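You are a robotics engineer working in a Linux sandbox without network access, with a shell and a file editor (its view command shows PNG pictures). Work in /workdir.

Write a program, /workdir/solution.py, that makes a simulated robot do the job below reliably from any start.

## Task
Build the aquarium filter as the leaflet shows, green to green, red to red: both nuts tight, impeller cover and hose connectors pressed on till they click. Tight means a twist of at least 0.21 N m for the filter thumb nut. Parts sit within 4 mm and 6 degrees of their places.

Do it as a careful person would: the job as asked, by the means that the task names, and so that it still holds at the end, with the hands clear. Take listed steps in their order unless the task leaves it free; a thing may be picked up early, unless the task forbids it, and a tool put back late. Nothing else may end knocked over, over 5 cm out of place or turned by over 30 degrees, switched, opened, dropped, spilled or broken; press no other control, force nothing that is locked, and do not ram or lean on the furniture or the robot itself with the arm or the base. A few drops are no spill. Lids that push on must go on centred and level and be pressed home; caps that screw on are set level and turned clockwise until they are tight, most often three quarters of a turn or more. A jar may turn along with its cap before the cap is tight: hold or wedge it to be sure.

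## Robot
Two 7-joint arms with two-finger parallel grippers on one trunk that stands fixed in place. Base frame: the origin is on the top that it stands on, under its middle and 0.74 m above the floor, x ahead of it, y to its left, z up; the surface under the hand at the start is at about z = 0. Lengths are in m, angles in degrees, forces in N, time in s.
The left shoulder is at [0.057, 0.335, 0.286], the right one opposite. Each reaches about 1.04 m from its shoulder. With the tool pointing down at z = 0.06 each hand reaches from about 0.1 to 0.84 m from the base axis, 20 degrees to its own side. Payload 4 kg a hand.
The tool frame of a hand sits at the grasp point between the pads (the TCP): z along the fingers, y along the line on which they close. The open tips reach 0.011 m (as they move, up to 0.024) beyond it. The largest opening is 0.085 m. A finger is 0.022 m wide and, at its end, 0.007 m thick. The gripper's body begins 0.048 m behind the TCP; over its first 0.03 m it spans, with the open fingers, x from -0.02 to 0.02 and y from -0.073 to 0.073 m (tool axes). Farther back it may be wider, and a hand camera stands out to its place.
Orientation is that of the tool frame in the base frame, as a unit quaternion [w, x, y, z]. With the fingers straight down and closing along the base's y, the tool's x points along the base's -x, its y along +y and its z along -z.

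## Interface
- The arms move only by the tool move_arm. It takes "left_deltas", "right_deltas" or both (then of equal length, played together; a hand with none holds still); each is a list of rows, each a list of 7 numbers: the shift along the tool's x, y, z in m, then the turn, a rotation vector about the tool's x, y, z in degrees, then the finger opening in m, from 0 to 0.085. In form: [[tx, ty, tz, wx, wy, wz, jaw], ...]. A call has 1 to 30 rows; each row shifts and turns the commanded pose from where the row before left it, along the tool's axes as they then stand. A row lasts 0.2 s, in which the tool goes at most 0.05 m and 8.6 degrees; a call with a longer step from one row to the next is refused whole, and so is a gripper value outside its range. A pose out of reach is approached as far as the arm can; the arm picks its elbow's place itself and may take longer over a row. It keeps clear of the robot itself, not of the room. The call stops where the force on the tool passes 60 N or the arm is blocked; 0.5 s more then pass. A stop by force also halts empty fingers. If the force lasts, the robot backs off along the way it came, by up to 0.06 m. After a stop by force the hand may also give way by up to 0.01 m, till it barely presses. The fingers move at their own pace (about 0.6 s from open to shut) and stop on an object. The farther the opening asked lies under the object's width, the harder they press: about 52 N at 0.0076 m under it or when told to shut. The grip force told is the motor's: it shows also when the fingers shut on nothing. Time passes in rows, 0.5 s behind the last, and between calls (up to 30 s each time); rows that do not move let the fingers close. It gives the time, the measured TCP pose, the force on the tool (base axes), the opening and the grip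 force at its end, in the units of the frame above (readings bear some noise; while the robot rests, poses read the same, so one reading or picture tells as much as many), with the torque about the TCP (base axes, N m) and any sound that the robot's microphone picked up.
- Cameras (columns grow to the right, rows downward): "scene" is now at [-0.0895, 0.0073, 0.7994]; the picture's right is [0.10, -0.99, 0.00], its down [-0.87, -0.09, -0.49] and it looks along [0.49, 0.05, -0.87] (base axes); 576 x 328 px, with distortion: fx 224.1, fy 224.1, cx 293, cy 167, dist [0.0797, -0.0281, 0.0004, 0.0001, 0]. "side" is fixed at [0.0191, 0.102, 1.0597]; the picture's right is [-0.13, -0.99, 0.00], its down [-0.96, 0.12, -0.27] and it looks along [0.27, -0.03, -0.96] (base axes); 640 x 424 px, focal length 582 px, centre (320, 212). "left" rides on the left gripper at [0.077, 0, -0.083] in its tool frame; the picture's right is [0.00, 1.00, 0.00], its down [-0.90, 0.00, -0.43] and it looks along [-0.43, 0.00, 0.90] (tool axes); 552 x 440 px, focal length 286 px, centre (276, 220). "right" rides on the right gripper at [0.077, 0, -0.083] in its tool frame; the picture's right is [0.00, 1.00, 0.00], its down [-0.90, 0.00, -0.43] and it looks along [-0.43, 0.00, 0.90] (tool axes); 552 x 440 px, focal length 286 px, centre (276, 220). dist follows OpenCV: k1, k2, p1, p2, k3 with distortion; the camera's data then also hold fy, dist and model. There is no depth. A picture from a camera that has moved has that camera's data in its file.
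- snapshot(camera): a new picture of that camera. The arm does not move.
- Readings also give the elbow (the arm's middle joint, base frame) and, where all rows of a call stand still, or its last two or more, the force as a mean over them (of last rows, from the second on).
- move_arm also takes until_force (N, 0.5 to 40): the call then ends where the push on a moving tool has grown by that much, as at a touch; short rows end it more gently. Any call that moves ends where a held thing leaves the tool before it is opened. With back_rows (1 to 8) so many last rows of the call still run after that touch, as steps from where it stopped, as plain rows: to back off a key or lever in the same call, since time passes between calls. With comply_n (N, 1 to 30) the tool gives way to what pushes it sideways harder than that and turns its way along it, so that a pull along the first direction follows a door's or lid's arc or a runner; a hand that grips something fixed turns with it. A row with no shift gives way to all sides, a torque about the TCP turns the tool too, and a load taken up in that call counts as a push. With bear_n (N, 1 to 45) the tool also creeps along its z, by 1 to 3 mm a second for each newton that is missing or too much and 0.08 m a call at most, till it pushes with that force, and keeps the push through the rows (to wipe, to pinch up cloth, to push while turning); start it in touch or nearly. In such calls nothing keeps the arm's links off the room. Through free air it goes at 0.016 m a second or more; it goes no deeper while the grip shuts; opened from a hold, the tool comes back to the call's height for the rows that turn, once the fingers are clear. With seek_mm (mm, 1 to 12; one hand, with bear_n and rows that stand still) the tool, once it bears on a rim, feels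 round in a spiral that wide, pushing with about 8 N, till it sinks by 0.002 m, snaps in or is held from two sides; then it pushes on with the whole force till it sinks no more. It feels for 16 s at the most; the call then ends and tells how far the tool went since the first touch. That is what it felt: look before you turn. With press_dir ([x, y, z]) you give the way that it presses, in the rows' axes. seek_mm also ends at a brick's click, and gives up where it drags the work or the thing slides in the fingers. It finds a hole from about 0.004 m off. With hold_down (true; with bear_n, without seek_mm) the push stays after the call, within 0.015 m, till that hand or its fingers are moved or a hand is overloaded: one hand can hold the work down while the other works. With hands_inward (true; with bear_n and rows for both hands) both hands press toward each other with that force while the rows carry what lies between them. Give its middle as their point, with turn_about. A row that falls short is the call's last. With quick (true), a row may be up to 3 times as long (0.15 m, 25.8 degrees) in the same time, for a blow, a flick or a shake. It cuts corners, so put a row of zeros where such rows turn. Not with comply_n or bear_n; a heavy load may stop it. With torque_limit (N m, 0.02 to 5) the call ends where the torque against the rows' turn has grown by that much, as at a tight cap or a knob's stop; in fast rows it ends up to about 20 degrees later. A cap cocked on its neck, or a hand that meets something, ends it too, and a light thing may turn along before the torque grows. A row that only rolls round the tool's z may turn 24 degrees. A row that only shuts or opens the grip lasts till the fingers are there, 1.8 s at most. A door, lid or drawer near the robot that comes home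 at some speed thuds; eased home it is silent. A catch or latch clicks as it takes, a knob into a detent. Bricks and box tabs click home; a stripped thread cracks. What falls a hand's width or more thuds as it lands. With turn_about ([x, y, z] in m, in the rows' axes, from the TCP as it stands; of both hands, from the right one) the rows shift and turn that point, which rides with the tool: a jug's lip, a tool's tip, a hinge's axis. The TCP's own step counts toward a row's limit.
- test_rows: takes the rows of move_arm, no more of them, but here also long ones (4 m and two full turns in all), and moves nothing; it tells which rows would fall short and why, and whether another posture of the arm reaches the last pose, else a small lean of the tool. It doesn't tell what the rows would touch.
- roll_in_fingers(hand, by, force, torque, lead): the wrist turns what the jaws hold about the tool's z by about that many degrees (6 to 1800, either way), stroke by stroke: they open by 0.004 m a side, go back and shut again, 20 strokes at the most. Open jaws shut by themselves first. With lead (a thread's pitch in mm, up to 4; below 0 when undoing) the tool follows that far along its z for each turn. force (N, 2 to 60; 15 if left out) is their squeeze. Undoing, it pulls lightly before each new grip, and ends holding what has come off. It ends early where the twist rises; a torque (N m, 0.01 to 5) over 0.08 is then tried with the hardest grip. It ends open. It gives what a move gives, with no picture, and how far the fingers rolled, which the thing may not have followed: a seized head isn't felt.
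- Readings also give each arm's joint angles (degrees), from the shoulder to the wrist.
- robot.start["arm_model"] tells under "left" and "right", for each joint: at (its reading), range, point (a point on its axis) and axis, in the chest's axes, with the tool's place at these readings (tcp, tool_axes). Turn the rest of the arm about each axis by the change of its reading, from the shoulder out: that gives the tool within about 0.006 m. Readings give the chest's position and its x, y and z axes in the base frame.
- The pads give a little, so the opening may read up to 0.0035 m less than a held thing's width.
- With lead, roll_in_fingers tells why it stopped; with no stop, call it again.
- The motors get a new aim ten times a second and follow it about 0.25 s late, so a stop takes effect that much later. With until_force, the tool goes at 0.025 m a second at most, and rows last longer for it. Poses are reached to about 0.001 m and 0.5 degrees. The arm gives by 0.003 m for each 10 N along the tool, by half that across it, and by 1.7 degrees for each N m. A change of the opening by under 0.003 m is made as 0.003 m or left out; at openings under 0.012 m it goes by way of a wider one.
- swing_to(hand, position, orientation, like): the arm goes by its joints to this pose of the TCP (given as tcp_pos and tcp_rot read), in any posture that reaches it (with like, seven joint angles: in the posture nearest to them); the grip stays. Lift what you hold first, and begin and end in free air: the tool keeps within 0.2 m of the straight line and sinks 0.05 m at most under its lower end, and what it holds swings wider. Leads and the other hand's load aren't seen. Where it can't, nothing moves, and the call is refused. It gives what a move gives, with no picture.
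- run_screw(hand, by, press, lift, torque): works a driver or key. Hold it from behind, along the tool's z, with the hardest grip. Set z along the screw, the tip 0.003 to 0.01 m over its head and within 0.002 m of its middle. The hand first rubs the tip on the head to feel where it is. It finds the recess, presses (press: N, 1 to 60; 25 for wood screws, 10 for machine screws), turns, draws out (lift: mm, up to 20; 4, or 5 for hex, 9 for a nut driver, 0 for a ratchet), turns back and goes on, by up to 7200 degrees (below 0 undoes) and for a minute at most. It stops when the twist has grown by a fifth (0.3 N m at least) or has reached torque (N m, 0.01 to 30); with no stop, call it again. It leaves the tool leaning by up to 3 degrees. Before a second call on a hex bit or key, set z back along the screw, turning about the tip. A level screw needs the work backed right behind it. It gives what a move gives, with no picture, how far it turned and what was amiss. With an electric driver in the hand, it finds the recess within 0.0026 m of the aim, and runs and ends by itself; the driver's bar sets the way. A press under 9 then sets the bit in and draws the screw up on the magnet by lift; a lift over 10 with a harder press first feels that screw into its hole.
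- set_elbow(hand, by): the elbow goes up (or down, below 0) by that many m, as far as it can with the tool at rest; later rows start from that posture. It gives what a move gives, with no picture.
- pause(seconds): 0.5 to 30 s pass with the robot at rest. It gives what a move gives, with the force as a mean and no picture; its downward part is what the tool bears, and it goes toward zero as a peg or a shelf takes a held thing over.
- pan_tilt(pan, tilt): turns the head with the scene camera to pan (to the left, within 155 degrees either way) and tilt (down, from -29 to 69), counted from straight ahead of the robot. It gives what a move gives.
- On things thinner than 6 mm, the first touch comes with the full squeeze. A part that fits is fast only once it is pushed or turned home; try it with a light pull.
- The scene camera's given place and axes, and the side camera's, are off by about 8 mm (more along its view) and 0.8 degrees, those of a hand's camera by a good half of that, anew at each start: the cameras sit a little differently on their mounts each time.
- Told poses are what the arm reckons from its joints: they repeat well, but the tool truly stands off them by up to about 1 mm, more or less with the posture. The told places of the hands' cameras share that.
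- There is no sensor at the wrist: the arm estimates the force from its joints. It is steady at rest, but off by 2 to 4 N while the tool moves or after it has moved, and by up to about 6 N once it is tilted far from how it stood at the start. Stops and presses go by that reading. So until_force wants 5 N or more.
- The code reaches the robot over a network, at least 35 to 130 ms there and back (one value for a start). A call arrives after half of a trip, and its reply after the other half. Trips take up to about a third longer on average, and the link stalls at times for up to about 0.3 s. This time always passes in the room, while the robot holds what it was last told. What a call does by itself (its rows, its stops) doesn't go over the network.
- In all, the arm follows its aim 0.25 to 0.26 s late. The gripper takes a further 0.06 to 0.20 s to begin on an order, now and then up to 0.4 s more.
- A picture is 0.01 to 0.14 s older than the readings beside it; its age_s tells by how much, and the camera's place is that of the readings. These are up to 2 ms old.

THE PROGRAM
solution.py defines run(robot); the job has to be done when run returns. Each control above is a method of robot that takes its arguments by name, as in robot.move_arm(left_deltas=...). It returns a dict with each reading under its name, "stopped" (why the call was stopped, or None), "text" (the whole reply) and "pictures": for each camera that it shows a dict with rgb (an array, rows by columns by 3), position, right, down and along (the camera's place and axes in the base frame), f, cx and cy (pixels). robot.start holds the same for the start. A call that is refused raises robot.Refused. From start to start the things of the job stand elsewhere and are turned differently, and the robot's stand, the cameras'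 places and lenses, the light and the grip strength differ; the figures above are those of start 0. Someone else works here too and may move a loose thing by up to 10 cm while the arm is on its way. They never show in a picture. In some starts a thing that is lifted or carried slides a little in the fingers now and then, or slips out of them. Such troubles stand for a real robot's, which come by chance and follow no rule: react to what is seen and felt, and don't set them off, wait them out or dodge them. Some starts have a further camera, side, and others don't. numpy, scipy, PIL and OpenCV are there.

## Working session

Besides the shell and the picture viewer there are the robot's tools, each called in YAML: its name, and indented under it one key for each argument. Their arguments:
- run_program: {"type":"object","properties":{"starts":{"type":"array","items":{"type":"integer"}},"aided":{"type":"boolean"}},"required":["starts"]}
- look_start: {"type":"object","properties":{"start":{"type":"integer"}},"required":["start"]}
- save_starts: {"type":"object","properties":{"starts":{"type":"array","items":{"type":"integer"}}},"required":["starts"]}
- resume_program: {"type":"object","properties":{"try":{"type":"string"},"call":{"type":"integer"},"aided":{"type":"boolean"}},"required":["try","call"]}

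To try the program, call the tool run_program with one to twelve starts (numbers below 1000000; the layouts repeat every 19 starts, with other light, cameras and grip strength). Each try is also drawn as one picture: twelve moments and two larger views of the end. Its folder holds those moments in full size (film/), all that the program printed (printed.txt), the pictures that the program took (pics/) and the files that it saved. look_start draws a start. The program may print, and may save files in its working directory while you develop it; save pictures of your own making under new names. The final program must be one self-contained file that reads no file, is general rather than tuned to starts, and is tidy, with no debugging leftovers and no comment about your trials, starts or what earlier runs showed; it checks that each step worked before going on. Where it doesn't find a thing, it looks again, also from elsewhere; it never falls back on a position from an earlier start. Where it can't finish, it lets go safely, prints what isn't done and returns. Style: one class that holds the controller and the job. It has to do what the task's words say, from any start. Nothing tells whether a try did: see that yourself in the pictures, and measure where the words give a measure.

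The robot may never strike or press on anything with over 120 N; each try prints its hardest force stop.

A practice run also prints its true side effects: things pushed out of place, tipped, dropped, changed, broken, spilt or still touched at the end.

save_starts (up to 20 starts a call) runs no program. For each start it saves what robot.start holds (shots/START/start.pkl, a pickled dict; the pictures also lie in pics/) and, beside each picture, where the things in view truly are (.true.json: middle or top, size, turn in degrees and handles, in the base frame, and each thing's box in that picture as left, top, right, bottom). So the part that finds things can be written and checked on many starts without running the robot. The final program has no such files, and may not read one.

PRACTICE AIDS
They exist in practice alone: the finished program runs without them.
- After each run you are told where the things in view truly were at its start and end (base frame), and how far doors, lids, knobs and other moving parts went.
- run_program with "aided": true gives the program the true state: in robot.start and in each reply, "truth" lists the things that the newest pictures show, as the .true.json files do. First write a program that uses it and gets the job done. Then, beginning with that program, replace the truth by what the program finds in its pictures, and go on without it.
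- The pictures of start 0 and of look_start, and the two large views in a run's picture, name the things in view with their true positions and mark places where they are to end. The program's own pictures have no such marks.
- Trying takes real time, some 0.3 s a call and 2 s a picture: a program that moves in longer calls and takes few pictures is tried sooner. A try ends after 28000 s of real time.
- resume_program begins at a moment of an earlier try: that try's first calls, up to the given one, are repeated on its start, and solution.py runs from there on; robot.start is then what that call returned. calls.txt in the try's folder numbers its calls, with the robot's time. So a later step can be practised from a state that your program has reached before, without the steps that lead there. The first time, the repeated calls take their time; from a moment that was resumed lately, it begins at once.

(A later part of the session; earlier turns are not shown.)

```bash
cd /workdir; cat src/c_fit.py src/d_find.py src/e_arm.py src/f_parts.py
```

```text
# ---------------------------------------------------------------- fitting shapes to pictures

def project(view, points):
    local = carry(inverse(view.frame), points)
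    depth = np.maximum(local[..., 2:], 1e-4)
    return local[..., :2] / depth * view.focal + view.centre


def sample(image, pixels, outside=0.0):
    """Bilinear values of an image at an array of (column, row) places."""
    flat = pixels.reshape(-1, pixels.shape[-2], 2).astype(np.float32)
    values = cv2.remap(image, flat, None, cv2.INTER_LINEAR, borderValue=(outside,) * 3)
    return values.reshape(pixels.shape[:-1] + image.shape[2:])


def visible(view, points):
    """Which points lie inside the picture with nothing known in front of them."""
    pixels, eye, middle = project(view, points), view.frame[:3, 3], points.mean(0)
    shown = ((pixels > 4) & (pixels < 2 * view.centre - 4)).all(1)
    sight = np.linspace(eye, middle, 30)
    for form, frame in view.hiders:
        back = inverse(frame)
        near = carry(back, sight)
        apart = np.maximum(form.corners.min(0) - near, near - form.corners.max(0)).max(1).min()
        if shown.any() and apart < np.ptp(points, axis=0).max():
            shown[shown] = ~hidden(form, carry(back, points[shown]), carry(back, eye), 0.5 * MM)
    return shown


def probe(form, frame, view, reach):
    """Looks across each visible edge of a posed shape for edges in the picture.

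    Gives how far (pixels) each edge point moves across its edge for a twist of the shape in its own
    frame, and for each half pixel up to the reach the weight and exact offset of a picture edge.
    """
    edges = edges_from(form, carry(inverse(frame), view.frame[:3, 3]))
    edges = edges[visible(view, carry(frame, edges[:, 0]))]
    if not len(edges):
        return None
    pixels = project(view, carry(frame, edges[:, 0]))
    to_camera = inverse(view.frame) @ frame
    local = carry(to_camera, edges[:, 0])
    lens = np.concatenate([np.broadcast_to(np.eye(2), (len(local), 2, 2)), -local[:, :2, None] / local[:, 2:, None]], 2)
    lens = lens * view.focal / local[:, 2:, None] @ to_camera[:3, :3]
    along = (lens @ np.cross(edges[:, 1], edges[:, 2])[..., None])[..., 0]
    length = np.linalg.norm(along, axis=1, keepdims=True) + 1e-9
    along /= length
    across = along[:, ::-1] * (1, -1)
    shift = np.einsum('ni,nij->nj', across, lens)
    offsets = np.arange(-reach - 1, reach + 1.1, 0.5)
    line = pixels[:, None] + offsets[:, None] * across[:, None]
    profile = sum(sample(view.image, line + step * along[:, None]) for step in (-1, 0, 1)) / 3
    slope = np.linalg.norm(profile[:, 2:] - profile[:, :-2], axis=2)
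    before, here, after = slope[:, :-2], slope[:, 1:-1], slope[:, 2:]
    peak = (here > before) & (here >= after)
    exact = offsets[2:-2] + np.where(peak, 0.25 * (before - after) / np.minimum(before + after - 2 * here, -1e-6), 0)
    return Record(moves=np.c_[shift, np.cross(edges[:, 0], shift)], offset=exact, edges=edges, pixels=pixels,
                  weight=peak * here ** 2 / (here ** 2 + EDGE_CONTRAST ** 2),
                  share=np.minimum(1, length[:, 0] * form.step / 3))


def search(moves, probed, reach):
    """Step, in units of its own spread, that lays the most edge points on picture edges."""
    rng = np.random.default_rng(0)
    pick = rng.permutation(len(moves))[:400]
    moves, share, weight = moves[pick], probed.share[pick], probed.weight[pick].astype(np.float32)
    count, rows = moves.shape[1], np.arange(len(moves))
    steps, size = rng.normal(size=(3000, count)), 1.0
    for blur in (2.0, 1.4, 1.0, 0.7):
        bell = np.exp(-0.5 * (np.arange(-8, 9) / 2 / blur) ** 2)
        padded = np.pad(weight, ((0, 0), (8, 8)))
        field = np.max([value * padded[:, k:k + weight.shape[1]] for k, value in enumerate(bell)], 0)
        field[:, [0, -1]] = field.mean()
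        bins = np.clip(np.rint(2 * (steps @ moves.T + reach)).astype(int), 0, field.shape[1] - 1)
        score = field[rows, bins] @ share / share.sum() - 0.004 * (steps ** 2).sum(1)
        best, size = steps[np.argsort(-score)[:20]], size * 0.4
        steps = np.r_[best, np.repeat(best, 50, 0) + rng.normal(size=(1000, count)) * size]
    return best[0]


def settle(moves, probed, so_far, widths):
    """Least squares step to the nearest picture edges, and how well each edge point then agrees."""
    step = np.zeros(moves.shape[1])
    for width in widths:
        near = probed.weight * np.exp(-0.5 * ((probed.offset - (moves @ step)[:, None]) / width) ** 2)
        total = near.sum(1)
        weight = probed.share * total / (total + 0.15) / EDGE_NOISE ** 2
        aim = (near * probed.offset).sum(1) / (total + 1e-9)
        grip = (moves.T * weight) @ moves + np.eye(len(step))
        step = np.linalg.solve(grip, moves.T @ (weight * aim) - so_far)
    return step, near.max(1), grip


def merge(probes):
    return Record(**{key: np.concatenate([getattr(one, key) for one in probes])
                     for key in ('moves', 'offset', 'weight', 'share')})


def fit(form, frame, views, freedom, reach=12):
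    """Moves a shape onto its edges in the views.

    The rows of freedom are the twists, in the shape's frame, that it may make, each as large as it is unsure.
    Gives the pose, the share of the edges that agree, and how many edge points were in view.
    """
    so_far, found = np.zeros(len(freedom)), Record(frame=frame, score=0.0, count=0)
    for widths in ([None] if reach > 3 else []) + [(1.5, 1.2, 1.0), (1.0, 0.8, 0.7, 0.7)]:
        placed = frame @ nudge(so_far @ freedom)
        probes = [probe(form, placed, view, 4 if widths else reach) for view in views]
        if not any(probes):
            return found
        probed = merge([one for one in probes if one])
        moves = probed.moves @ freedom.T
        if widths is None:
            so_far = so_far + search(moves, probed, reach)
        else:
            step, agree, grip = settle(moves, probed, so_far, widths)
            so_far = so_far + step
    return Record(frame=frame @ nudge(so_far @ freedom), score=agree @ probed.share / probed.share.sum(),
                  count=probed.share.sum(), doubt=freedom.T @ np.linalg.inv(grip) @ freedom)


def loose(frame, shift, spin, lift=0.0, tip=0.0):
    """Freedom of a thing on a level top: shift and lift in m, spin and tip in degrees."""
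    sizes = np.array([shift, shift, lift, *np.radians([tip, tip, spin])])
    return (np.kron(np.eye(2), frame[:3, :3]) * sizes[:, None])[sizes > 0]


# ---------------------------------------------------------------- finding things by their colours

def table_balance(images):
    """Gains that bring the table, which fills most of the pictures, to its usual colour."""
    pixels = np.concatenate([image[::4, ::4].reshape(-1, 3) for image in images])
    hue, strength, value = cv2.cvtColor(pixels[None] / 255, cv2.COLOR_RGB2HSV)[0].T
    return WOOD_COLOUR / np.median(pixels[(abs(hue - 35) < 12) & (abs(strength - 0.55) < 0.25) & (value > 0.25)], 0)


def colours_in(image):
    """The class of each pixel of a balanced picture."""
    hue, strength, value = cv2.split(cv2.cvtColor(cv2.GaussianBlur(image, (0, 0), 0.6) / 255, cv2.COLOR_RGB2HSV))
    table = np.quantile(np.r_[hue[(abs(hue - 36) < 12) & (strength > 0.35) & (value > 0.3)], [35] * 500], 0.3)
    vivid = strength + 0.42 * value
    rules = ((DARK, value < 0.2),
             (BLUE, (abs(hue - 212) < 17) & (strength > 0.55) & (strength * value > 0.22)),
             (GREEN, (abs(hue - 122) < 30) & (strength > 0.4)),
             (TEAL, (abs(hue - 168) < 20) & (strength > 0.2)),
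             (RED, (abs(hue - 188) > 175) & (strength > 0.4)),
             (ORANGE, (strength > 0.5) & (hue < np.where(vivid > 1.1, 33, 26))),
             (YELLOW, (hue > table + 5) & (hue < 65) & (vivid > 0.93)),
             (WOOD, (abs(hue - 40) < 20) & (strength > np.maximum(0.3, 0.8 - value / 2))),
             (DARK, value < 0.37))
    return np.select([rule for _, rule in rules], [colour for colour, _ in rules], PALE).astype(np.uint16)


def silhouette(view, form, frame):
    """Which pixels a posed shape covers."""
    mask = np.zeros(view.image.shape[:2], np.uint8)
    for solid in form.solids:
        points = carry(frame, outline(solid, 0.01)[:, 0] if solid.radii is not None else corners(solid))
        if (carry(inverse(view.frame), points)[:, 2] > 0.005).all():
            cv2.fillConvexPoly(mask, cv2.convexHull(np.rint(project(view, points)).astype(np.int32)), 1)
    return mask


def grown(mask, pixels):
    return cv2.dilate(mask.astype(np.uint8), np.ones((2 * pixels + 1,) * 2, np.uint8)) > 0


def level_map(view, values, height):
    """What a picture shows of a level plane, on the grid of the table's map; zero where it shows nothing."""
    plane = np.array([[CELL, 0, MAP_CORNER[0]], [0, CELL, MAP_CORNER[1]], [0, 0, height], [0, 0, 1]])
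    lens = np.array([[view.focal, 0, view.centre[0]], [0, view.focal, view.centre[1]], [0, 0, 1]])
    homography = lens @ (inverse(view.frame) @ plane)[:3]
    ahead = np.add.outer(np.arange(MAP_SIZE[1]) * homography[2, 1], np.arange(MAP_SIZE[0]) * homography[2, 0])
    flags = cv2.INTER_NEAREST | cv2.WARP_INVERSE_MAP
    return cv2.warpPerspective(values, homography, MAP_SIZE, flags=flags) * (ahead + homography[2, 2] > 0)


def count_views(views, colours, height):
    """For each cell of a level plane, how many views show one of the colours there, and how many show it at all."""
    shown = np.array([level_map(view, view.colours, height) for view in views])
    return ((shown & colours) > 0).sum(0), (shown > KNOWN).sum(0)


def guesses(sort, rest, views):
    """Poses at which cuts through a resting part lie on its colours while the space round them does not."""
    reach, cuts = round(sort.size / CELL) + 4, []
    for colours, points in sort.marks:
        points = carry(rest, points)
        for height in np.quantile(points[:, 2], (0.15, 0.85)):
            cut = np.zeros((2 * reach + 1,) * 2, np.float32)
            near = np.rint(16 * (points[np.abs(points[:, 2] - height) < 0.006, :2] / CELL + reach))
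            cv2.fillConvexPoly(cut, cv2.convexHull(near.astype(np.int32)), 1, shift=4)
            around = grown(cut, 3) & ~grown(cut, 1)
            hits, seen = count_views(views, colours, height)
            cuts.append((np.float32(hits / (seen + 0.5)), np.float32(cut / cut.sum() - 0.7 * around / around.sum())))
    yaws = range(0, 360, 10 if reach < 20 else 6)
    turns = [cv2.getRotationMatrix2D((reach, reach), -yaw, 1) for yaw in yaws]
    scores = np.array([sum(cv2.filter2D(votes, -1, cv2.warpAffine(cut, turned, cut.shape)) for votes, cut in cuts)
                       for turned in turns]) / len(cuts)
    best = scores.max(0)
    peaks = np.argwhere((best == cv2.dilate(best, np.ones((7, 7)))) & (best > 0.2))
    for row, column in sorted(peaks, key=lambda peak: -best[tuple(peak)])[:6]:
        place = pose(*MAP_CORNER + CELL * np.array([column, row])) @ turn(Z, yaws[scores[:, row, column].argmax()])
        yield best[row, column], place @ rest
        if len(sort.twins) == 1 or sort.round and abs(rest[2, 2]) < 0.9:
            yield best[row, column], place @ turn(Z, 180) @ rest


def colours_at(view, points):
    """The colours that a view shows at points; zero where they are out of sight."""
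    pixels = project(view, points)[None].astype(np.float32)
    return cv2.remap(view.colours, pixels, None, cv2.INTER_NEAREST)[0] * visible(view, points)


def views_on(sort, frame, views):
    """The views that show a posed part best, and the largest share of it that any of them shows."""
    points = carry(frame, sort.skin[::1 + len(sort.skin) // 40])
    shares = np.array([(colours_at(view, points) > KNOWN).mean() for view in views])
    worth = shares / [np.linalg.norm(view.frame[:3, 3] - frame[:3, 3]) for view in views]
    return [views[k] for k in np.argsort(-worth)[:5] if worth[k] >= 0.3 * worth.max()], shares.max()


def fill(sort, frame, views):
    """Share of a posed part and of its marks that the views show in the right colours."""
    shares = []
    for colours, points in sort.marks:
        inner = carry(frame, 0.8 * points[::1 + len(points) // 150] + 0.2 * points.mean(0))
        shown = np.concatenate([colours_at(view, inner) for view in views])
        shares.append((((shown & colours) > 0).sum() + 3) / ((shown > KNOWN).sum() + 4))
    return np.mean(shares)


def match(sort, frame, views, freedom, reach=12):
    """Fits a part near a pose on the views that show it best, and tells whether it is there."""
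    views = views_on(sort, frame, views)[0]
    found = fit(sort.form, frame, views, freedom, reach)
    found.fill = fill(sort, found.frame, views)
    found.there = found.score > 0.42 and found.fill > 0.5
    found.worth = found.score + found.fill / 2
    return found


def play(sort, frame, shift, lift=0.0, tip=0.0):
    """Freedom of a part to shift, and to turn by as much as moves its outline that far."""
    spin = 0 if sort.round and abs(frame[2, 2]) > 0.9 else math.degrees(shift / sort.size)
    return loose(frame, shift, spin, lift, tip)


def best_of(matches):
    return max((found for found in matches if found.there), key=lambda found: found.worth, default=None)


def hunt(sort, views, more=()):
    """Looks all over the views for a part in any way that it can lie, and at some more poses."""
    ranked = sorted(((score + fill(sort, frame, views_on(sort, frame, views)[0]), frame)
                     for rest in sort.rests for score, frame in guesses(sort, rest, views)), key=lambda guess: -guess[0])
    return best_of(match(sort, frame, views, play(sort, frame, 0.004), 8)
                   for frame in [*more, *(frame for _, frame in ranked[:6])])


def blank_out(view, balls):
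    """Marks what the balls cover in a view as not shown."""
    local = carry(inverse(view.frame), balls[:, :3])
    for pixel, place, radius in zip(project(view, balls[:, :3]), local, balls[:, 3]):
        if place[2] > 0.12:
            size = view.focal * radius * np.linalg.norm(place) / place[2] ** 2
            cv2.circle(view.colours, np.rint(pixel).astype(int).tolist(), round(size), 0, -1)


def wipe(views, sort, frame):
    """Marks a part as known in the views, so that it is not found again."""
    for view in views:
        view.colours[grown(silhouette(view, sort.form, frame), 2) & (view.colours > 0)] = KNOWN
        view.hiders.append((sort.form, frame))


def leftovers(views):
    """Balls on the surface of all that still stands out from the table in the views."""
    heights, solid = np.arange(0.008, 0.3, 2 * CELL), []
    for height in heights:
        wood, seen = count_views(views, WOOD | YELLOW, height)
        free = wood + (height > 0.1) * count_views(views, KNOWN, height)[0]
        filled = (seen - wood >= 2) & (free <= 0.25 * (seen - wood))
        solid.append(cv2.morphologyEx(np.uint8(filled), cv2.MORPH_OPEN, np.ones((3, 3))))
    solid = np.array(solid)[:, ::2, ::2] > 0
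    pieces = ndimage.label(solid)[0]
    solid &= np.isin(pieces, pieces[0])
    level, row, column = np.nonzero(solid & ~ndimage.binary_erosion(solid, border_value=1))
    return np.c_[MAP_CORNER + 2 * CELL * np.c_[column, row], heights[level], np.full(len(level), 1.5 * CELL)]


# ---------------------------------------------------------------- arm kinematics

def spins(axis, degrees):
    """Rotation matrices about one axis for an array of angles."""
    cross = np.cross(np.eye(3), axis)
    radians = np.radians(degrees)[..., None, None]
    return np.eye(3) + np.sin(radians) * cross + (1 - np.cos(radians)) * (cross @ cross)


def arm_chain(model, chest):
    """The told arm model, stretched out to zero joint angles."""
    back, axes, points = np.eye(4), [], []
    for axis, point, reading in zip(model['axis'], model['point'], model['at']):
        axes.append(back[:3, :3] @ axis / np.linalg.norm(axis))
        points.append(carry(back, np.add(point, chest)))
        back = pose(*points[-1]) @ turn(axes[-1], -reading) @ pose(*-points[-1]) @ back
    tool = back @ pose(*np.add(model['tcp'], chest), np.transpose(model['tool_axes']))
    return Record(axes=np.array(axes), points=np.array(points), tool=tool, limits=np.array(model['range']))


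def forward(chain, joints):
    """Tool poses and the places of the joints for an array of joint angles."""
    rotation = np.eye(3)
    places = [np.broadcast_to(chain.points[0], joints.shape[:-1] + (3,))]
    for k, link in enumerate(np.diff(np.r_[chain.points, [chain.tool[:3, 3]]], axis=0)):
        rotation = rotation @ spins(chain.axes[k], joints[..., k])
        places.append(places[-1] + rotation @ link)
    tools = np.zeros(joints.shape[:-1] + (4, 4))
    tools[..., :3, :3], tools[..., :3, 3], tools[..., 3, 3] = rotation @ chain.tool[:3, :3], places[-1], 1
    return tools, np.stack(places[:-1], -2)


def postures(chain, tools):
    """Joint angles for each tool pose, each swing of the elbow and both bends of the shoulder.

    Also gives how many degrees each posture keeps from the joints' limits (below zero: out of reach).
    """
    tools = np.asarray(tools)[:, None]
    shoulder = np.r_[chain.points[0, :2], chain.points[1, 2]]
    upper, lower, hand = np.diff(np.r_[chain.points[1::2, 2], chain.tool[2, 3]])
    swing, bend = np.radians(ELBOW_SWINGS)[:, None], np.repeat((1, -1), len(ELBOW_SWINGS) // 2)
    aim = tools[..., :3, 3] + 0 * swing
    for _ in range(3):
        line = aim - hand * tools[..., :3, 2] - shoulder
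        reach = np.linalg.norm(line, axis=-1, keepdims=True)
        unit = line / reach
        side = np.cross(unit, Z)
        side /= np.linalg.norm(side, axis=-1, keepdims=True) + 1e-9
        lean = np.clip((upper ** 2 + reach ** 2 - lower ** 2) / (2 * upper * reach), -1, 1)
        elbow = lean * unit + np.sqrt(1 - lean ** 2) * (np.cos(swing) * np.cross(side, unit) + np.sin(swing) * side)
        rotation, joints = np.eye(3), []
        for k, way, sign in ((0, elbow, bend), (2, line - upper * elbow, 1), (4, tools[..., :3, 2], 1)):
            way = (way[..., None, :] @ rotation)[..., 0, :]
            fall = np.cross(chain.axes[k + 1], Z)
            joints.append(np.degrees(np.arctan2(sign * (way @ np.cross(chain.axes[k], fall)), sign * (way @ fall))))
            joints.append(sign * np.degrees(np.arctan2(np.hypot(way[..., 0], way[..., 1]), way[..., 2])))
            rotation = rotation @ spins(chain.axes[k], joints[-2]) @ spins(chain.axes[k + 1], joints[-1])
        way = (tools[..., None, :3, 0] @ rotation)[..., 0, :]
        joints.append(np.degrees(np.arctan2(way @ np.cross(chain.axes[6], chain.tool[:3, 0]), way @ chain.tool[:3, 0])))
        joints = np.stack(joints, -1)
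        miss = tools[..., :3, 3] - forward(chain, joints)[0][..., :3, 3]
        aim = aim + miss
    room = np.minimum(joints - chain.limits[:, 0], chain.limits[:, 1] - joints)
    room[..., 3] = np.minimum(room[..., 3], joints[..., 3] - 20)
    return joints, np.where(np.linalg.norm(miss, axis=-1) < 0.01, room.min(-1), -1)


# ---------------------------------------------------------------- the parts and their places

def grips(width, tip, squeeze, leans, yaws=(0,), fits=True):
    """Ways to hold a part, each with the tool's pose in the part's frame.

    The fingers close on the width, by squeeze more than that, and reach down to the height tip (all in mm).
    They lean about the line on which they close. With a grip that fits, the part can go into the filter.
    """
    made = []
    for yaw, lean in itertools.product(yaws, {sign * lean for lean in leans for sign in (1, -1)}):
        corner = BITE * abs(math.cos(math.radians(lean))) + 11 * MM * abs(math.sin(math.radians(lean)))
        frame = turn(Z, yaw) @ pose(z=tip * MM + corner) @ turn(Y, lean) @ pose(z=fingertip(width * MM) - BITE) @ DOWN
        made.append(Record(frame=frame, width=width * MM, squeeze=squeeze * MM, lean=abs(lean), fits=fits))
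    return made


def kind(form, colours, marks=(), tilts=(LEVEL,), yaws=(0,), holds=(), entry=0):
    """A sort of part: how it looks, how it can lie, and how it is held.

    Marks are colours with the shapes that show them. Turned by the yaws it looks the same, and a plain box does so
    upside down too. Entry is how far (mm) over its seat it first meets the filter.
    """
    rim = np.concatenate([outline(solid, 0.002)[:, 0] for solid in form.solids])
    middle, upright = (rim.min(0) + rim.max(0)) / 2, [turn(Z, yaw) for yaw in yaws]
    overturned = [twin @ pose(z=2 * middle[2]) @ turn(Y, 180) for twin in upright if len(form.solids) == 1]
    rests = [pose(*-carry(tilt, middle)[:2], -carry(tilt, rim)[:, 2].min()) @ tilt for tilt in tilts]
    return Record(form=form, skin=skin(form), middle=middle, size=np.linalg.norm((rim - middle), axis=1).max(),
                  colours=colours, marks=[(shown, skin(mark)) for shown, mark in ((colours, form), *marks)], rests=rests,
                  upright=upright, twins=upright + overturned, round=len(yaws) > 6, grips=holds, entry=entry * MM)


def with_part(sort, part, seat):
    """The filter's kind once a part sits in it; of the added parts only the lid lends its edges to a fit."""
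    added = [Record(**{**vars(solid), 'frame': seat @ solid.frame, 'drawn': solid.drawn and part.form is LID})
             for solid in part.form.solids]
    grown_up = kind(shape(*sort.form.solids, *added, step=3), sort.colours)
    grown_up.rests = sort.rests
    return grown_up


def medium(form, colours, thickness, squeeze):
    return kind(form, colours, tilts=(LEVEL, turn(Y, 90), turn(X, 90)), yaws=(0, 180), entry=90,
                holds=grips(78.7, 70, squeeze, (0, 15, 30, 45)) + grips(thickness, 65, squeeze, (0, 30, 45), [90], False))


def connector(colours):
    return kind(CONNECTOR, colours, tilts=(LEVEL, turn(Y, 101)), yaws=ALL_ROUND, entry=11,
                holds=grips(15, 26, 6, [0]) + grips(23.6, 1.5, 4, (20, 40, 50, 60), fits=False))


ALL_ROUND = range(0, 360, 30)
TUMBLING = (20, 35, 45, 55, 90, 135)
KINDS = {
    'case': kind(CASE, PALE | DARK | ORANGE | BLUE | RED | GREEN),
    'lid': kind(LID, DARK | RED | GREEN, [(RED, shape(drum((36, 38), 16, 58))), (GREEN, shape(drum((36, 38), 16, -58)))],
                (LEVEL, turn(X, 90), turn(X, -90)), holds=grips(43, 38, 7, (0, 15, 30, 45), (90, 270)), entry=50),
    'carbon cartridge': medium(CARBON, ORANGE, 30.4, 3),
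    'blue foam': medium(FOAM, BLUE, 38.8, 14),
    'black foam': medium(FOAM, DARK, 38.8, 14),
    'stand': kind(STAND, TEAL | PALE | DARK, [(TEAL, shape(block((5, 65), 48, (0, 5))))]),
    'grid': kind(GRID, PALE | DARK, tilts=[turn(Y, 90)], yaws=(0, 180), holds=grips(80, 70, 3, (0, 15, 30, 45)), entry=64),
    'cover': kind(COVER, PALE, tilts=[turn(Y, tilt) for tilt in (0, 90, 138, 180)], yaws=ALL_ROUND, entry=15,
                  holds=grips(16, 21.5, 6, [0]) + grips(44, 1.5, 4, TUMBLING, fits=False)),
    'nut': kind(NUT, PALE, tilts=[turn(Y, tilt) for tilt in (0, 90, 180)], yaws=ALL_ROUND, entry=14,
                holds=grips(27, 4, 4, [0]) + grips(27, 1.5, 4, TUMBLING, fits=False)),
    'impeller': kind(IMPELLER, YELLOW | DARK, [(YELLOW, shape(drum((28, 43), 12)))], 
                     [turn(Y, tilt) for tilt in (0, 76, 180)], range(0, 360, 60),
                     grips(26, 36, 2.5, [0]) + grips(28, 20, 5, TUMBLING, fits=False), entry=36),
    'red connector': connector(RED),
    'green connector': connector(GREEN),
}
STAND_SLOTS = (pose(-5 * MM, 0, 5 * MM), pose(-50 * MM, 0, 5 * MM))
LEAFLET = [('impeller', 71, 32.5), ('cover', 71, 60.5), ('grid', 1.4, 6), ('grid', -52.3, 6), ('carbon cartridge', 24, 6),
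           ('blue foam', -25.4, 6), ('black foam', -79, 6), ('lid', 0, 70), ('nut', 110, 106), ('nut', -110, 106),
           ('red connector', 58, 106.7), ('green connector', -58, 106.7)]


def raised(frame, height):
    return pose(z=height) @ frame


def at_height(frame, height):
    return raised(frame, height - frame[2, 3])


def beads(points, radius):
    """Balls (x, y, z, radius) strung closely along a line through the points."""
    string = np.concatenate([np.linspace(a, b, 2 + int(np.linalg.norm(np.subtract(b, a)) / 0.02))
                             for a, b in itertools.pairwise(points)])
    return np.c_[string, np.full(len(string), radius)]


def clearance(form, frames, balls):
    """How far the shape keeps from the balls, at each of its poses."""
    low, high = form.corners.min(0), form.corners.max(0)
    gaps = []
    for frame in frames:
        local = carry(inverse(frame), balls[:, :3])
        near = (np.maximum(low - local, local - high).max(1) - balls[:, 3]) < 0.04
        gaps.append((distance(form, local[near]) - balls[near, 3]).min(initial=0.04))
    return np.array(gaps)


def lowest(form, frame):
    return carry(frame, form.corners)[:, 2].min()


def points_down(tool):
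    """Whether a tool pose reaches down steeply enough, with its fingers closing along a level line."""
    return tool[2, 2] < -0.42 and abs(tool[2, 1]) < 0.2
```

```bash
cd /workdir; cat src/g_builder.py src/h_seeing.py
```

```text
# ---------------------------------------------------------------- the robot and its job

class FilterBuilder:
    """Drives the two arms and builds the filter. A setback raises RuntimeError, and the step is tried again."""

    def __init__(self, robot):
        self.robot, self.reading = robot, robot.start
        self.chains = {hand: arm_chain(robot.start['arm_model'][hand], robot.start['chest position']) for hand in HANDS}
        self.aims = {hand: self.tool(hand) for hand in HANDS}
        self.jaw = {hand: OPEN for hand in HANDS}
        self.cameras = {}
        self.hand, self.load, self.clicked = 'right', None, False
        self.parts = [Record(name=name, sort=sort, frame=None, lost=True)
                      for name, sort in KINDS.items() for _ in range(2 if name in ('grid', 'nut') else 1)]
        self.filter = self.parts[0]
        self.clutter = np.zeros((0, 4))
        self.spots = np.zeros((0, 2))

    # ------------------------------------------------------------ controller

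    @staticmethod
    def expect(condition, trouble):
        if not condition:
            raise RuntimeError(trouble)

    def call(self, control, **arguments):
        self.reading = getattr(self.robot, control)(**arguments)
        self.clicked |= any(word in str(self.reading.get('heard')) for word in ('snap', 'click'))
        return self.reading['stopped']

    def tool(self, hand=None):
        hand = hand or self.hand
        w, x, y, z = self.reading[hand + '_tcp_rot']
        return pose(*self.reading[hand + '_tcp_pos'], Rotation.from_quat([x, y, z, w]).as_matrix())

    def joints(self, hand):
        return np.array(self.reading[hand + '_joint angles'])

    def felt(self, name):
        return self.reading[f'{self.hand}_{name}']

    @property
    def aim(self):
        """The commanded pose of the working hand, which the rows of its next call start from."""
        return self.aims[self.hand]

    def follow(self, goal):
        shift, turned = gap_between(goal, self.tool())
        self.aims[self.hand] = goal if shift < 0.0025 and turned < 1.2 else self.tool()

    def glide(self, goal, pace=0.035, **options):
        """Moves the tool straight to the goal, by the pace (m) a row at most; tells why it stopped short, if it did."""
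        start = self.aim
        twist = twist_of(inverse(start) @ goal)
        count = max(1, math.ceil(max(np.linalg.norm(twist[:3]) / pace, np.linalg.norm(twist[3:]) / 0.12) - 1e-6))
        rows = np.array([[*(twist[:3] @ nudge(twist * k / count)[:3, :3] / count), *np.degrees(twist[3:] / count),
                          self.jaw[self.hand]] for k in range(count)])
        for first in range(0, count, 30):
            stopped = self.call('move_arm', **{self.hand + '_deltas': rows[first:first + 30].tolist()}, **options)
            if stopped:
                got = (inverse(start) @ self.tool())[:3, 3]
                goal = start @ nudge(twist * (got @ twist[:3]) / (twist[:3] @ twist[:3] + 1e-12))
                break
        self.follow(goal)
        return stopped

    def move(self, goal, pace=0.035):
        stopped = self.glide(goal, pace)
        self.expect(not stopped, stopped)
        self.expect(gap_between(goal, self.tool())[0] < 0.006, 'the hand fell short')

    def feel(self, goal, pace, force):
        """Moves till the push has grown by the force; tells whether it met something."""
        stopped = self.glide(goal, pace, until_force=force)
        self.expect('left the tool' not in str(stopped), stopped)
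        return bool(stopped)

    def bear(self, force, **options):
        """Pushes straight down with a force for a while."""
        self.call('move_arm', **{self.hand + '_deltas': [[0] * 6 + [self.jaw[self.hand]]] * 5}, bear_n=force,
                  press_dir=(-Z @ self.aim[:3, :3]).tolist(), **options)
        self.aims[self.hand] = self.tool()

    def ease(self):
        """Takes back a push that the arm still keeps up."""
        self.glide(raised(self.aim, max(0.0, self.felt('wrist_force')[2] - 2) * 0.0003))

    def set_jaw(self, gap):
        self.jaw[self.hand] = float(np.clip(gap, 0, OPEN))
        self.glide(self.aim)

    def grasps(self):
        return self.felt('finger_force') > 2.5 and self.felt('finger_gap') > 0.002

    def swing(self, goal, joints):
        x, y, z, w = Rotation.from_matrix(goal[:3, :3]).as_quat().tolist()
        stopped = self.call('swing_to', hand=self.hand, position=goal[:3, 3].tolist(), orientation=[w, x, y, z],
                            like=joints.tolist())
        self.follow(goal)
        self.expect(not stopped, stopped)

    # ------------------------------------------------------------ keeping clear

    def frame_balls(self):
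        """Balls that fill the mast and the arms' pedestals."""
        mast = turn(Z, self.reading['head pan, tilt'][0])
        return np.concatenate([
            beads([(0, 0, 0), (0, 0, 0.07)], 0.047), beads(carry(mast, [(-0.11, 0, 0.1), (0.055, 0, 0.1)]), 0.028),
            beads(carry(mast, [(0, 0, 0.1), (-0.12, 0, 0.8)]), 0.025),
            *[beads([chain.points[0] * (1, 1, 0), chain.points[1]], 0.052) for chain in self.chains.values()]])

    def body(self, hand):
        """Balls that fill the robot's frame and the other arm where it is parked."""
        other = self.chains[OTHER[hand]]
        joints, room = postures(other, [PARKING[OTHER[hand]]])
        tool, places = forward(other, joints[0, room[0].argmax()])
        return np.r_[self.frame_balls(), beads([*places[1::2], tool[:3, 3]], 0.06)]

    def standing(self, but=None):
        """The parts whose places are known, save the one in the hand."""
        return [part for part in self.parts if not part.lost and part is not but and not (self.load and part is self.load.part)]

    def things(self, but=None):
        """Balls that stand for all that is on the table."""
        skins = [np.pad(carry(part.frame, part.sort.skin), ((0, 0), (0, 1))) for part in self.standing(but)]
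        return np.concatenate([self.clutter, *skins])

    def stances(self, hand, goals, top):
        """For each goal and posture, the joint angles high over it and how awkward it is to go down from there."""
        columns = [at_height(goal, height) for goal in goals for height in (goal[2, 3], max(top, goal[2, 3]))]
        joints, room = postures(self.chains[hand], columns)
        links = forward(self.chains[hand], joints)[1][..., 3:6:2, :]
        forearm = np.linspace(links[..., 0, :], links[..., 1, :], 5)
        body = self.body(hand)
        body = body[np.linalg.norm(body[:, :2] - self.chains[hand].points[0, :2], axis=1) > 0.02]
        apart = (cdist(forearm.reshape(-1, 3), body[:, :3]) - body[:, 3]).min(1).reshape(forearm.shape[:-1]).min(0)
        cost = (np.where(room > 3, np.maximum(25 - room, 0) / 10, np.inf) + np.abs(ELBOW_SWINGS) / 60
                + np.abs(joints[..., [0, 2, 6]]).sum(-1) / 400 + np.maximum(0.11 - apart, 0) * 60)
        return joints[1::2], cost.reshape(len(goals), 2, -1).max(1)

    def easiest(self, hand, goals, gap, but=None):
        """Cost and number of the tool pose that is easiest to go down to with this opening."""
        numbers = [k for k, goal in enumerate(goals) if points_down(goal)]
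        best = (np.inf, None)
        if numbers:
            costs = self.stances(hand, [goals[k] for k in numbers], TRAVEL_HEIGHT)[1].min(1)
            whole, balls = gripper(gap, True), np.r_[self.things(but), self.body(hand) + (0, 0, 0, BODY_MARGIN)]
            for cost, k in sorted(zip(costs, numbers)):
                if cost + 1 < best[0] and lowest(whole, goals[k]) > 0:
                    room = clearance(whole, [raised(goals[k], height) for height in (0, 0.02, 0.05, 0.1, 0.17)], balls).min()
                    if room > 0.0007:
                        best = min(best, (cost + 0.02 / min(room, 0.02), k))
        return best

    def travel(self, hand, goal):
        """Gets the other arm out of the way and brings the hand straight over the goal."""
        self.park(OTHER[hand])
        self.hand = hand
        self.cross(goal)

    def park(self, hand):
        if gap_between(self.tool(hand), PARKING[hand])[0] > 0.02:
            self.hand = hand
            self.cross(PARKING[hand])

    def routes(self, goal):
        """Swings to a pose over the goal that clear all on the table, the lowest and easiest first."""
        chain, balls = self.chains[self.hand], self.things()
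        balls = balls[balls[:, 2] > 0.05]
        forms = [(gripper(self.jaw[self.hand], True), LEVEL)]
        if self.load and self.load.hand == self.hand:
            forms.append((self.load.part.sort.form, self.load.hold))
        for height in TRAVEL_HEIGHT + np.arange(5) * 0.05:
            start = at_height(self.aim, max(height, self.aim[2, 3]))
            end = at_height(goal, max(height, goal[2, 3]))
            first = postures(chain, [start])[0][0]
            first = first[np.abs(first - self.joints(self.hand)).sum(1).argmin()]
            (lasts,), (cost,) = self.stances(self.hand, [goal], height)
            cost = cost + np.abs(lasts - first).sum(1) / 600
            for k in np.argsort(cost)[:min(3, np.isfinite(cost).sum())]:
                path = forward(chain, np.linspace(first, lasts[k], 24))[0]
                if min(clearance(form, path @ hold, balls).min() for form, hold in forms) > 0.03:
                    yield start, end, lasts[k]

    def cross(self, goal):
        """Goes up and across, and ends straight over the goal."""
        for start, end, joints in self.routes(goal):
            if start[2, 3] > self.aim[2, 3] + 0.002:
                stopped = self.glide(start)
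                self.expect(not stopped, stopped)
            try:
                return self.swing(end, joints)
            except self.robot.Refused:
                continue
        raise RuntimeError(f'the {self.hand} hand finds no way')

    # ------------------------------------------------------------ seeing

    def snap(self):
        """A picture from the working hand's camera at rest."""
        self.call('pause', seconds=0.5)
        picture = self.robot.snapshot(camera=self.hand)['pictures'][self.hand]
        axes = Rotation.from_matrix(np.transpose([picture['right'], picture['down'], picture['along']])).as_matrix()
        arms = [beads(forward(self.chains[hand], self.joints(hand))[1][1:6], 0.05) for hand in HANDS]
        return Record(hand=self.hand, image=picture['rgb'].astype(np.float32), told=pose(*picture['position'], axes),
                      focal=picture['f'], centre=np.array([picture['cx'], picture['cy']]) - 0.5, tool=self.tool(),
                      gap=self.felt('finger_gap'), body=np.concatenate([self.frame_balls(), *arms]))

    def calibrate(self, views):
        """Finds how a camera sits on its hand from the open fingers, which stand still in all its pictures."""
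        told = np.mean([(inverse(view.tool) @ view.told)[:3, 3] for view in views], 0)
        blend = Record(image=np.mean([view.image for view in views], 0), frame=MOUNT, focal=views[0].focal,
                       centre=views[0].centre, hiders=[])
        freedom = MOUNT_DOUBT @ adjoint(MOUNT).T
        rough = [fit(PADS, pose(*MOUNT[:3, 2] * along), [blend], freedom, 40) for along in np.arange(-0.021, 0.022, 0.007)]
        pads = max((fit(PADS, found.frame, [blend], 0.4 * freedom, 8) for found in rough), key=lambda found: found.score)
        return Record(told=pose(*told, MOUNT[:3, :3]), true=inverse(pads.frame) @ MOUNT, score=pads.score,
                      balance=table_balance([view.image for view in views]))

    def develop(self, view):
        """Gives a picture its true pose and its colours."""
        camera = self.cameras[view.hand]
        view.tool = view.told @ inverse(camera.told)
        view.frame = view.tool @ camera.true
        view.colours = colours_in(view.image * camera.balance)
        view.hiders = [(gripper(view.gap), view.tool)]
        if self.load and self.load.hand == view.hand:
            self.load.part.frame = view.tool @ self.load.hold
        return view

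    def look(self):
        return self.develop(self.snap())

    def sight(self, view, part):
        """The view with all other parts as things that may hide this one."""
        others = [(other.sort.form, other.frame) for other in self.parts if other is not part and not other.lost]
        return [Record(**{**vars(view), 'hiders': view.hiders + others})]

    def overview(self, view):
        """Prepares a view for a search by taking the robot and its load out of it."""
        if self.load and self.load.hand == view.hand:
            view.hiders.append((self.load.part.sort.form, view.tool @ self.load.hold))
        for form, frame in view.hiders:
            view.colours[grown(silhouette(view, form, frame), 3)] = 0
        blank_out(view, view.body)
        return view

    def tour(self, hand, goals, enough=None):
        """Pictures from those of the tool poses that the hand can get to."""
        views = []
        for goal in goals:
            if len(views) != enough and np.isfinite(self.stances(hand, [goal], 0)[1].min()):
                try:
                    self.travel(hand, goal)
                except RuntimeError:
                    continue
                views.append(self.snap())
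        return views

    def survey(self):
        """Looks over the whole table with both hands."""
        views = []
        for hand, side in (('right', -1), ('left', 1)):
            taken = self.tour(hand, [pose(x, side * y, SURVEY_HEIGHT) @ turn(Z, side * yaw) @ DOWN for x, y, yaw in SURVEY])
            self.expect(len(taken) > 3, f'the {hand} hand cannot look round')
            if hand not in self.cameras:
                self.cameras[hand] = self.calibrate(taken)
            views += [self.overview(self.develop(view)) for view in taken]
        self.take_stock(views)
        self.clutter = leftovers(views)
        if not len(self.spots):
            feet = [chain.points[0] for chain in self.chains.values()] + [part.frame[:3, 3] for part in self.standing()]
            table = cv2.convexHull(np.float32(feet)[:, :2].copy())
            places = itertools.product(np.arange(0.1, 0.6, 0.03), np.arange(-0.8, 0.8, 0.03))
            self.spots = np.array([place for place in places if cv2.pointPolygonTest(table, place, False) > 0])

    def take_stock(self, views):
        """Checks the parts that the views show well, and hunts for those that are missing."""
        for part in self.standing():
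            if views_on(part.sort, part.frame, views)[1] > 0.8:
                sights = [self.sight(view, part)[0] for view in views]
                part.lost = not match(part.sort, part.frame, sights, play(part.sort, part.frame, 0.002, 0.001), 6).there
        for part in self.standing():
            wipe(views, part.sort, part.frame)
        for part in self.parts:
            if part.lost:
                places = [] if part.frame is None else [part.frame]
                if part.name == 'grid':
                    places += [other.frame @ slot for other in self.standing() if other.name == 'stand' for slot in STAND_SLOTS]
                found = hunt(part.sort, views, places)
                if found:
                    part.frame, part.lost = found.frame, False
                    wipe(views, part.sort, part.frame)

    def find(self, part):
        """Looks for a lost part from all sides of where it last was, and then over the whole table."""
        if part.lost and part.frame is not None:
            goals = [pose(*part.frame[:2, 3], 0.32) @ turn(Z, yaw) @ pose(-back) @ DOWN
                     for back in (0.04, 0.14, -0.06) for yaw in (0, 180, 90, 270)]
            views = []
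            for hand in (self.hand, OTHER[self.hand]):
                views += [self.overview(self.develop(view)) for view in self.tour(hand, goals, 4 - len(views))]
            if views:
                self.take_stock(views)
        if part.lost:
            self.survey()
        self.expect(not part.lost, f'the {part.name} is not to be found')

    def track(self, part, view, shift, tip=0.0):
        """Refines the pose of a part that should stand where it was last seen."""
        found = match(part.sort, part.frame, self.sight(view, part), play(part.sort, part.frame, shift, 0.0006, tip))
        part.lost = not found.there
        self.expect(found.there, f'the {part.name} is not where it was')
        part.frame = found.frame

    def check_load(self, view):
        """Finds how the part sits in the fingers, where it may have slid or swivelled."""
        part, hold = self.load.part, self.load.hold
        self.expect(self.grasps(), f'the {part.name} is out of the fingers')
        pinch = pose(z=fingertip(self.load.grip.width) - BITE)

        def attempt(slide, swivel):
            start = pinch @ pose(z=slide) @ turn(Y, swivel) @ inverse(pinch) @ hold
            freedom = np.diag([0.002, 0.0002, 0.002, *np.radians([0.3, 2.5, 0.5])]) @ adjoint(inverse(start) @ pinch).T
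            return match(part.sort, view.tool @ start, self.sight(view, part), freedom, 14)

        found = attempt(0, 0)
        if not found.there or found.score < self.load.score - 0.12:
            found = best_of(attempt(slide, swivel) for slide in (-0.006, 0, 0.006) for swivel in range(-32, 33, 8))
        self.load.sure = found is not None
        self.expect(found, f'the {part.name} is askew in the fingers')
        part.frame, self.load.hold, self.load.score = found.frame, inverse(view.tool) @ found.frame, found.score
```

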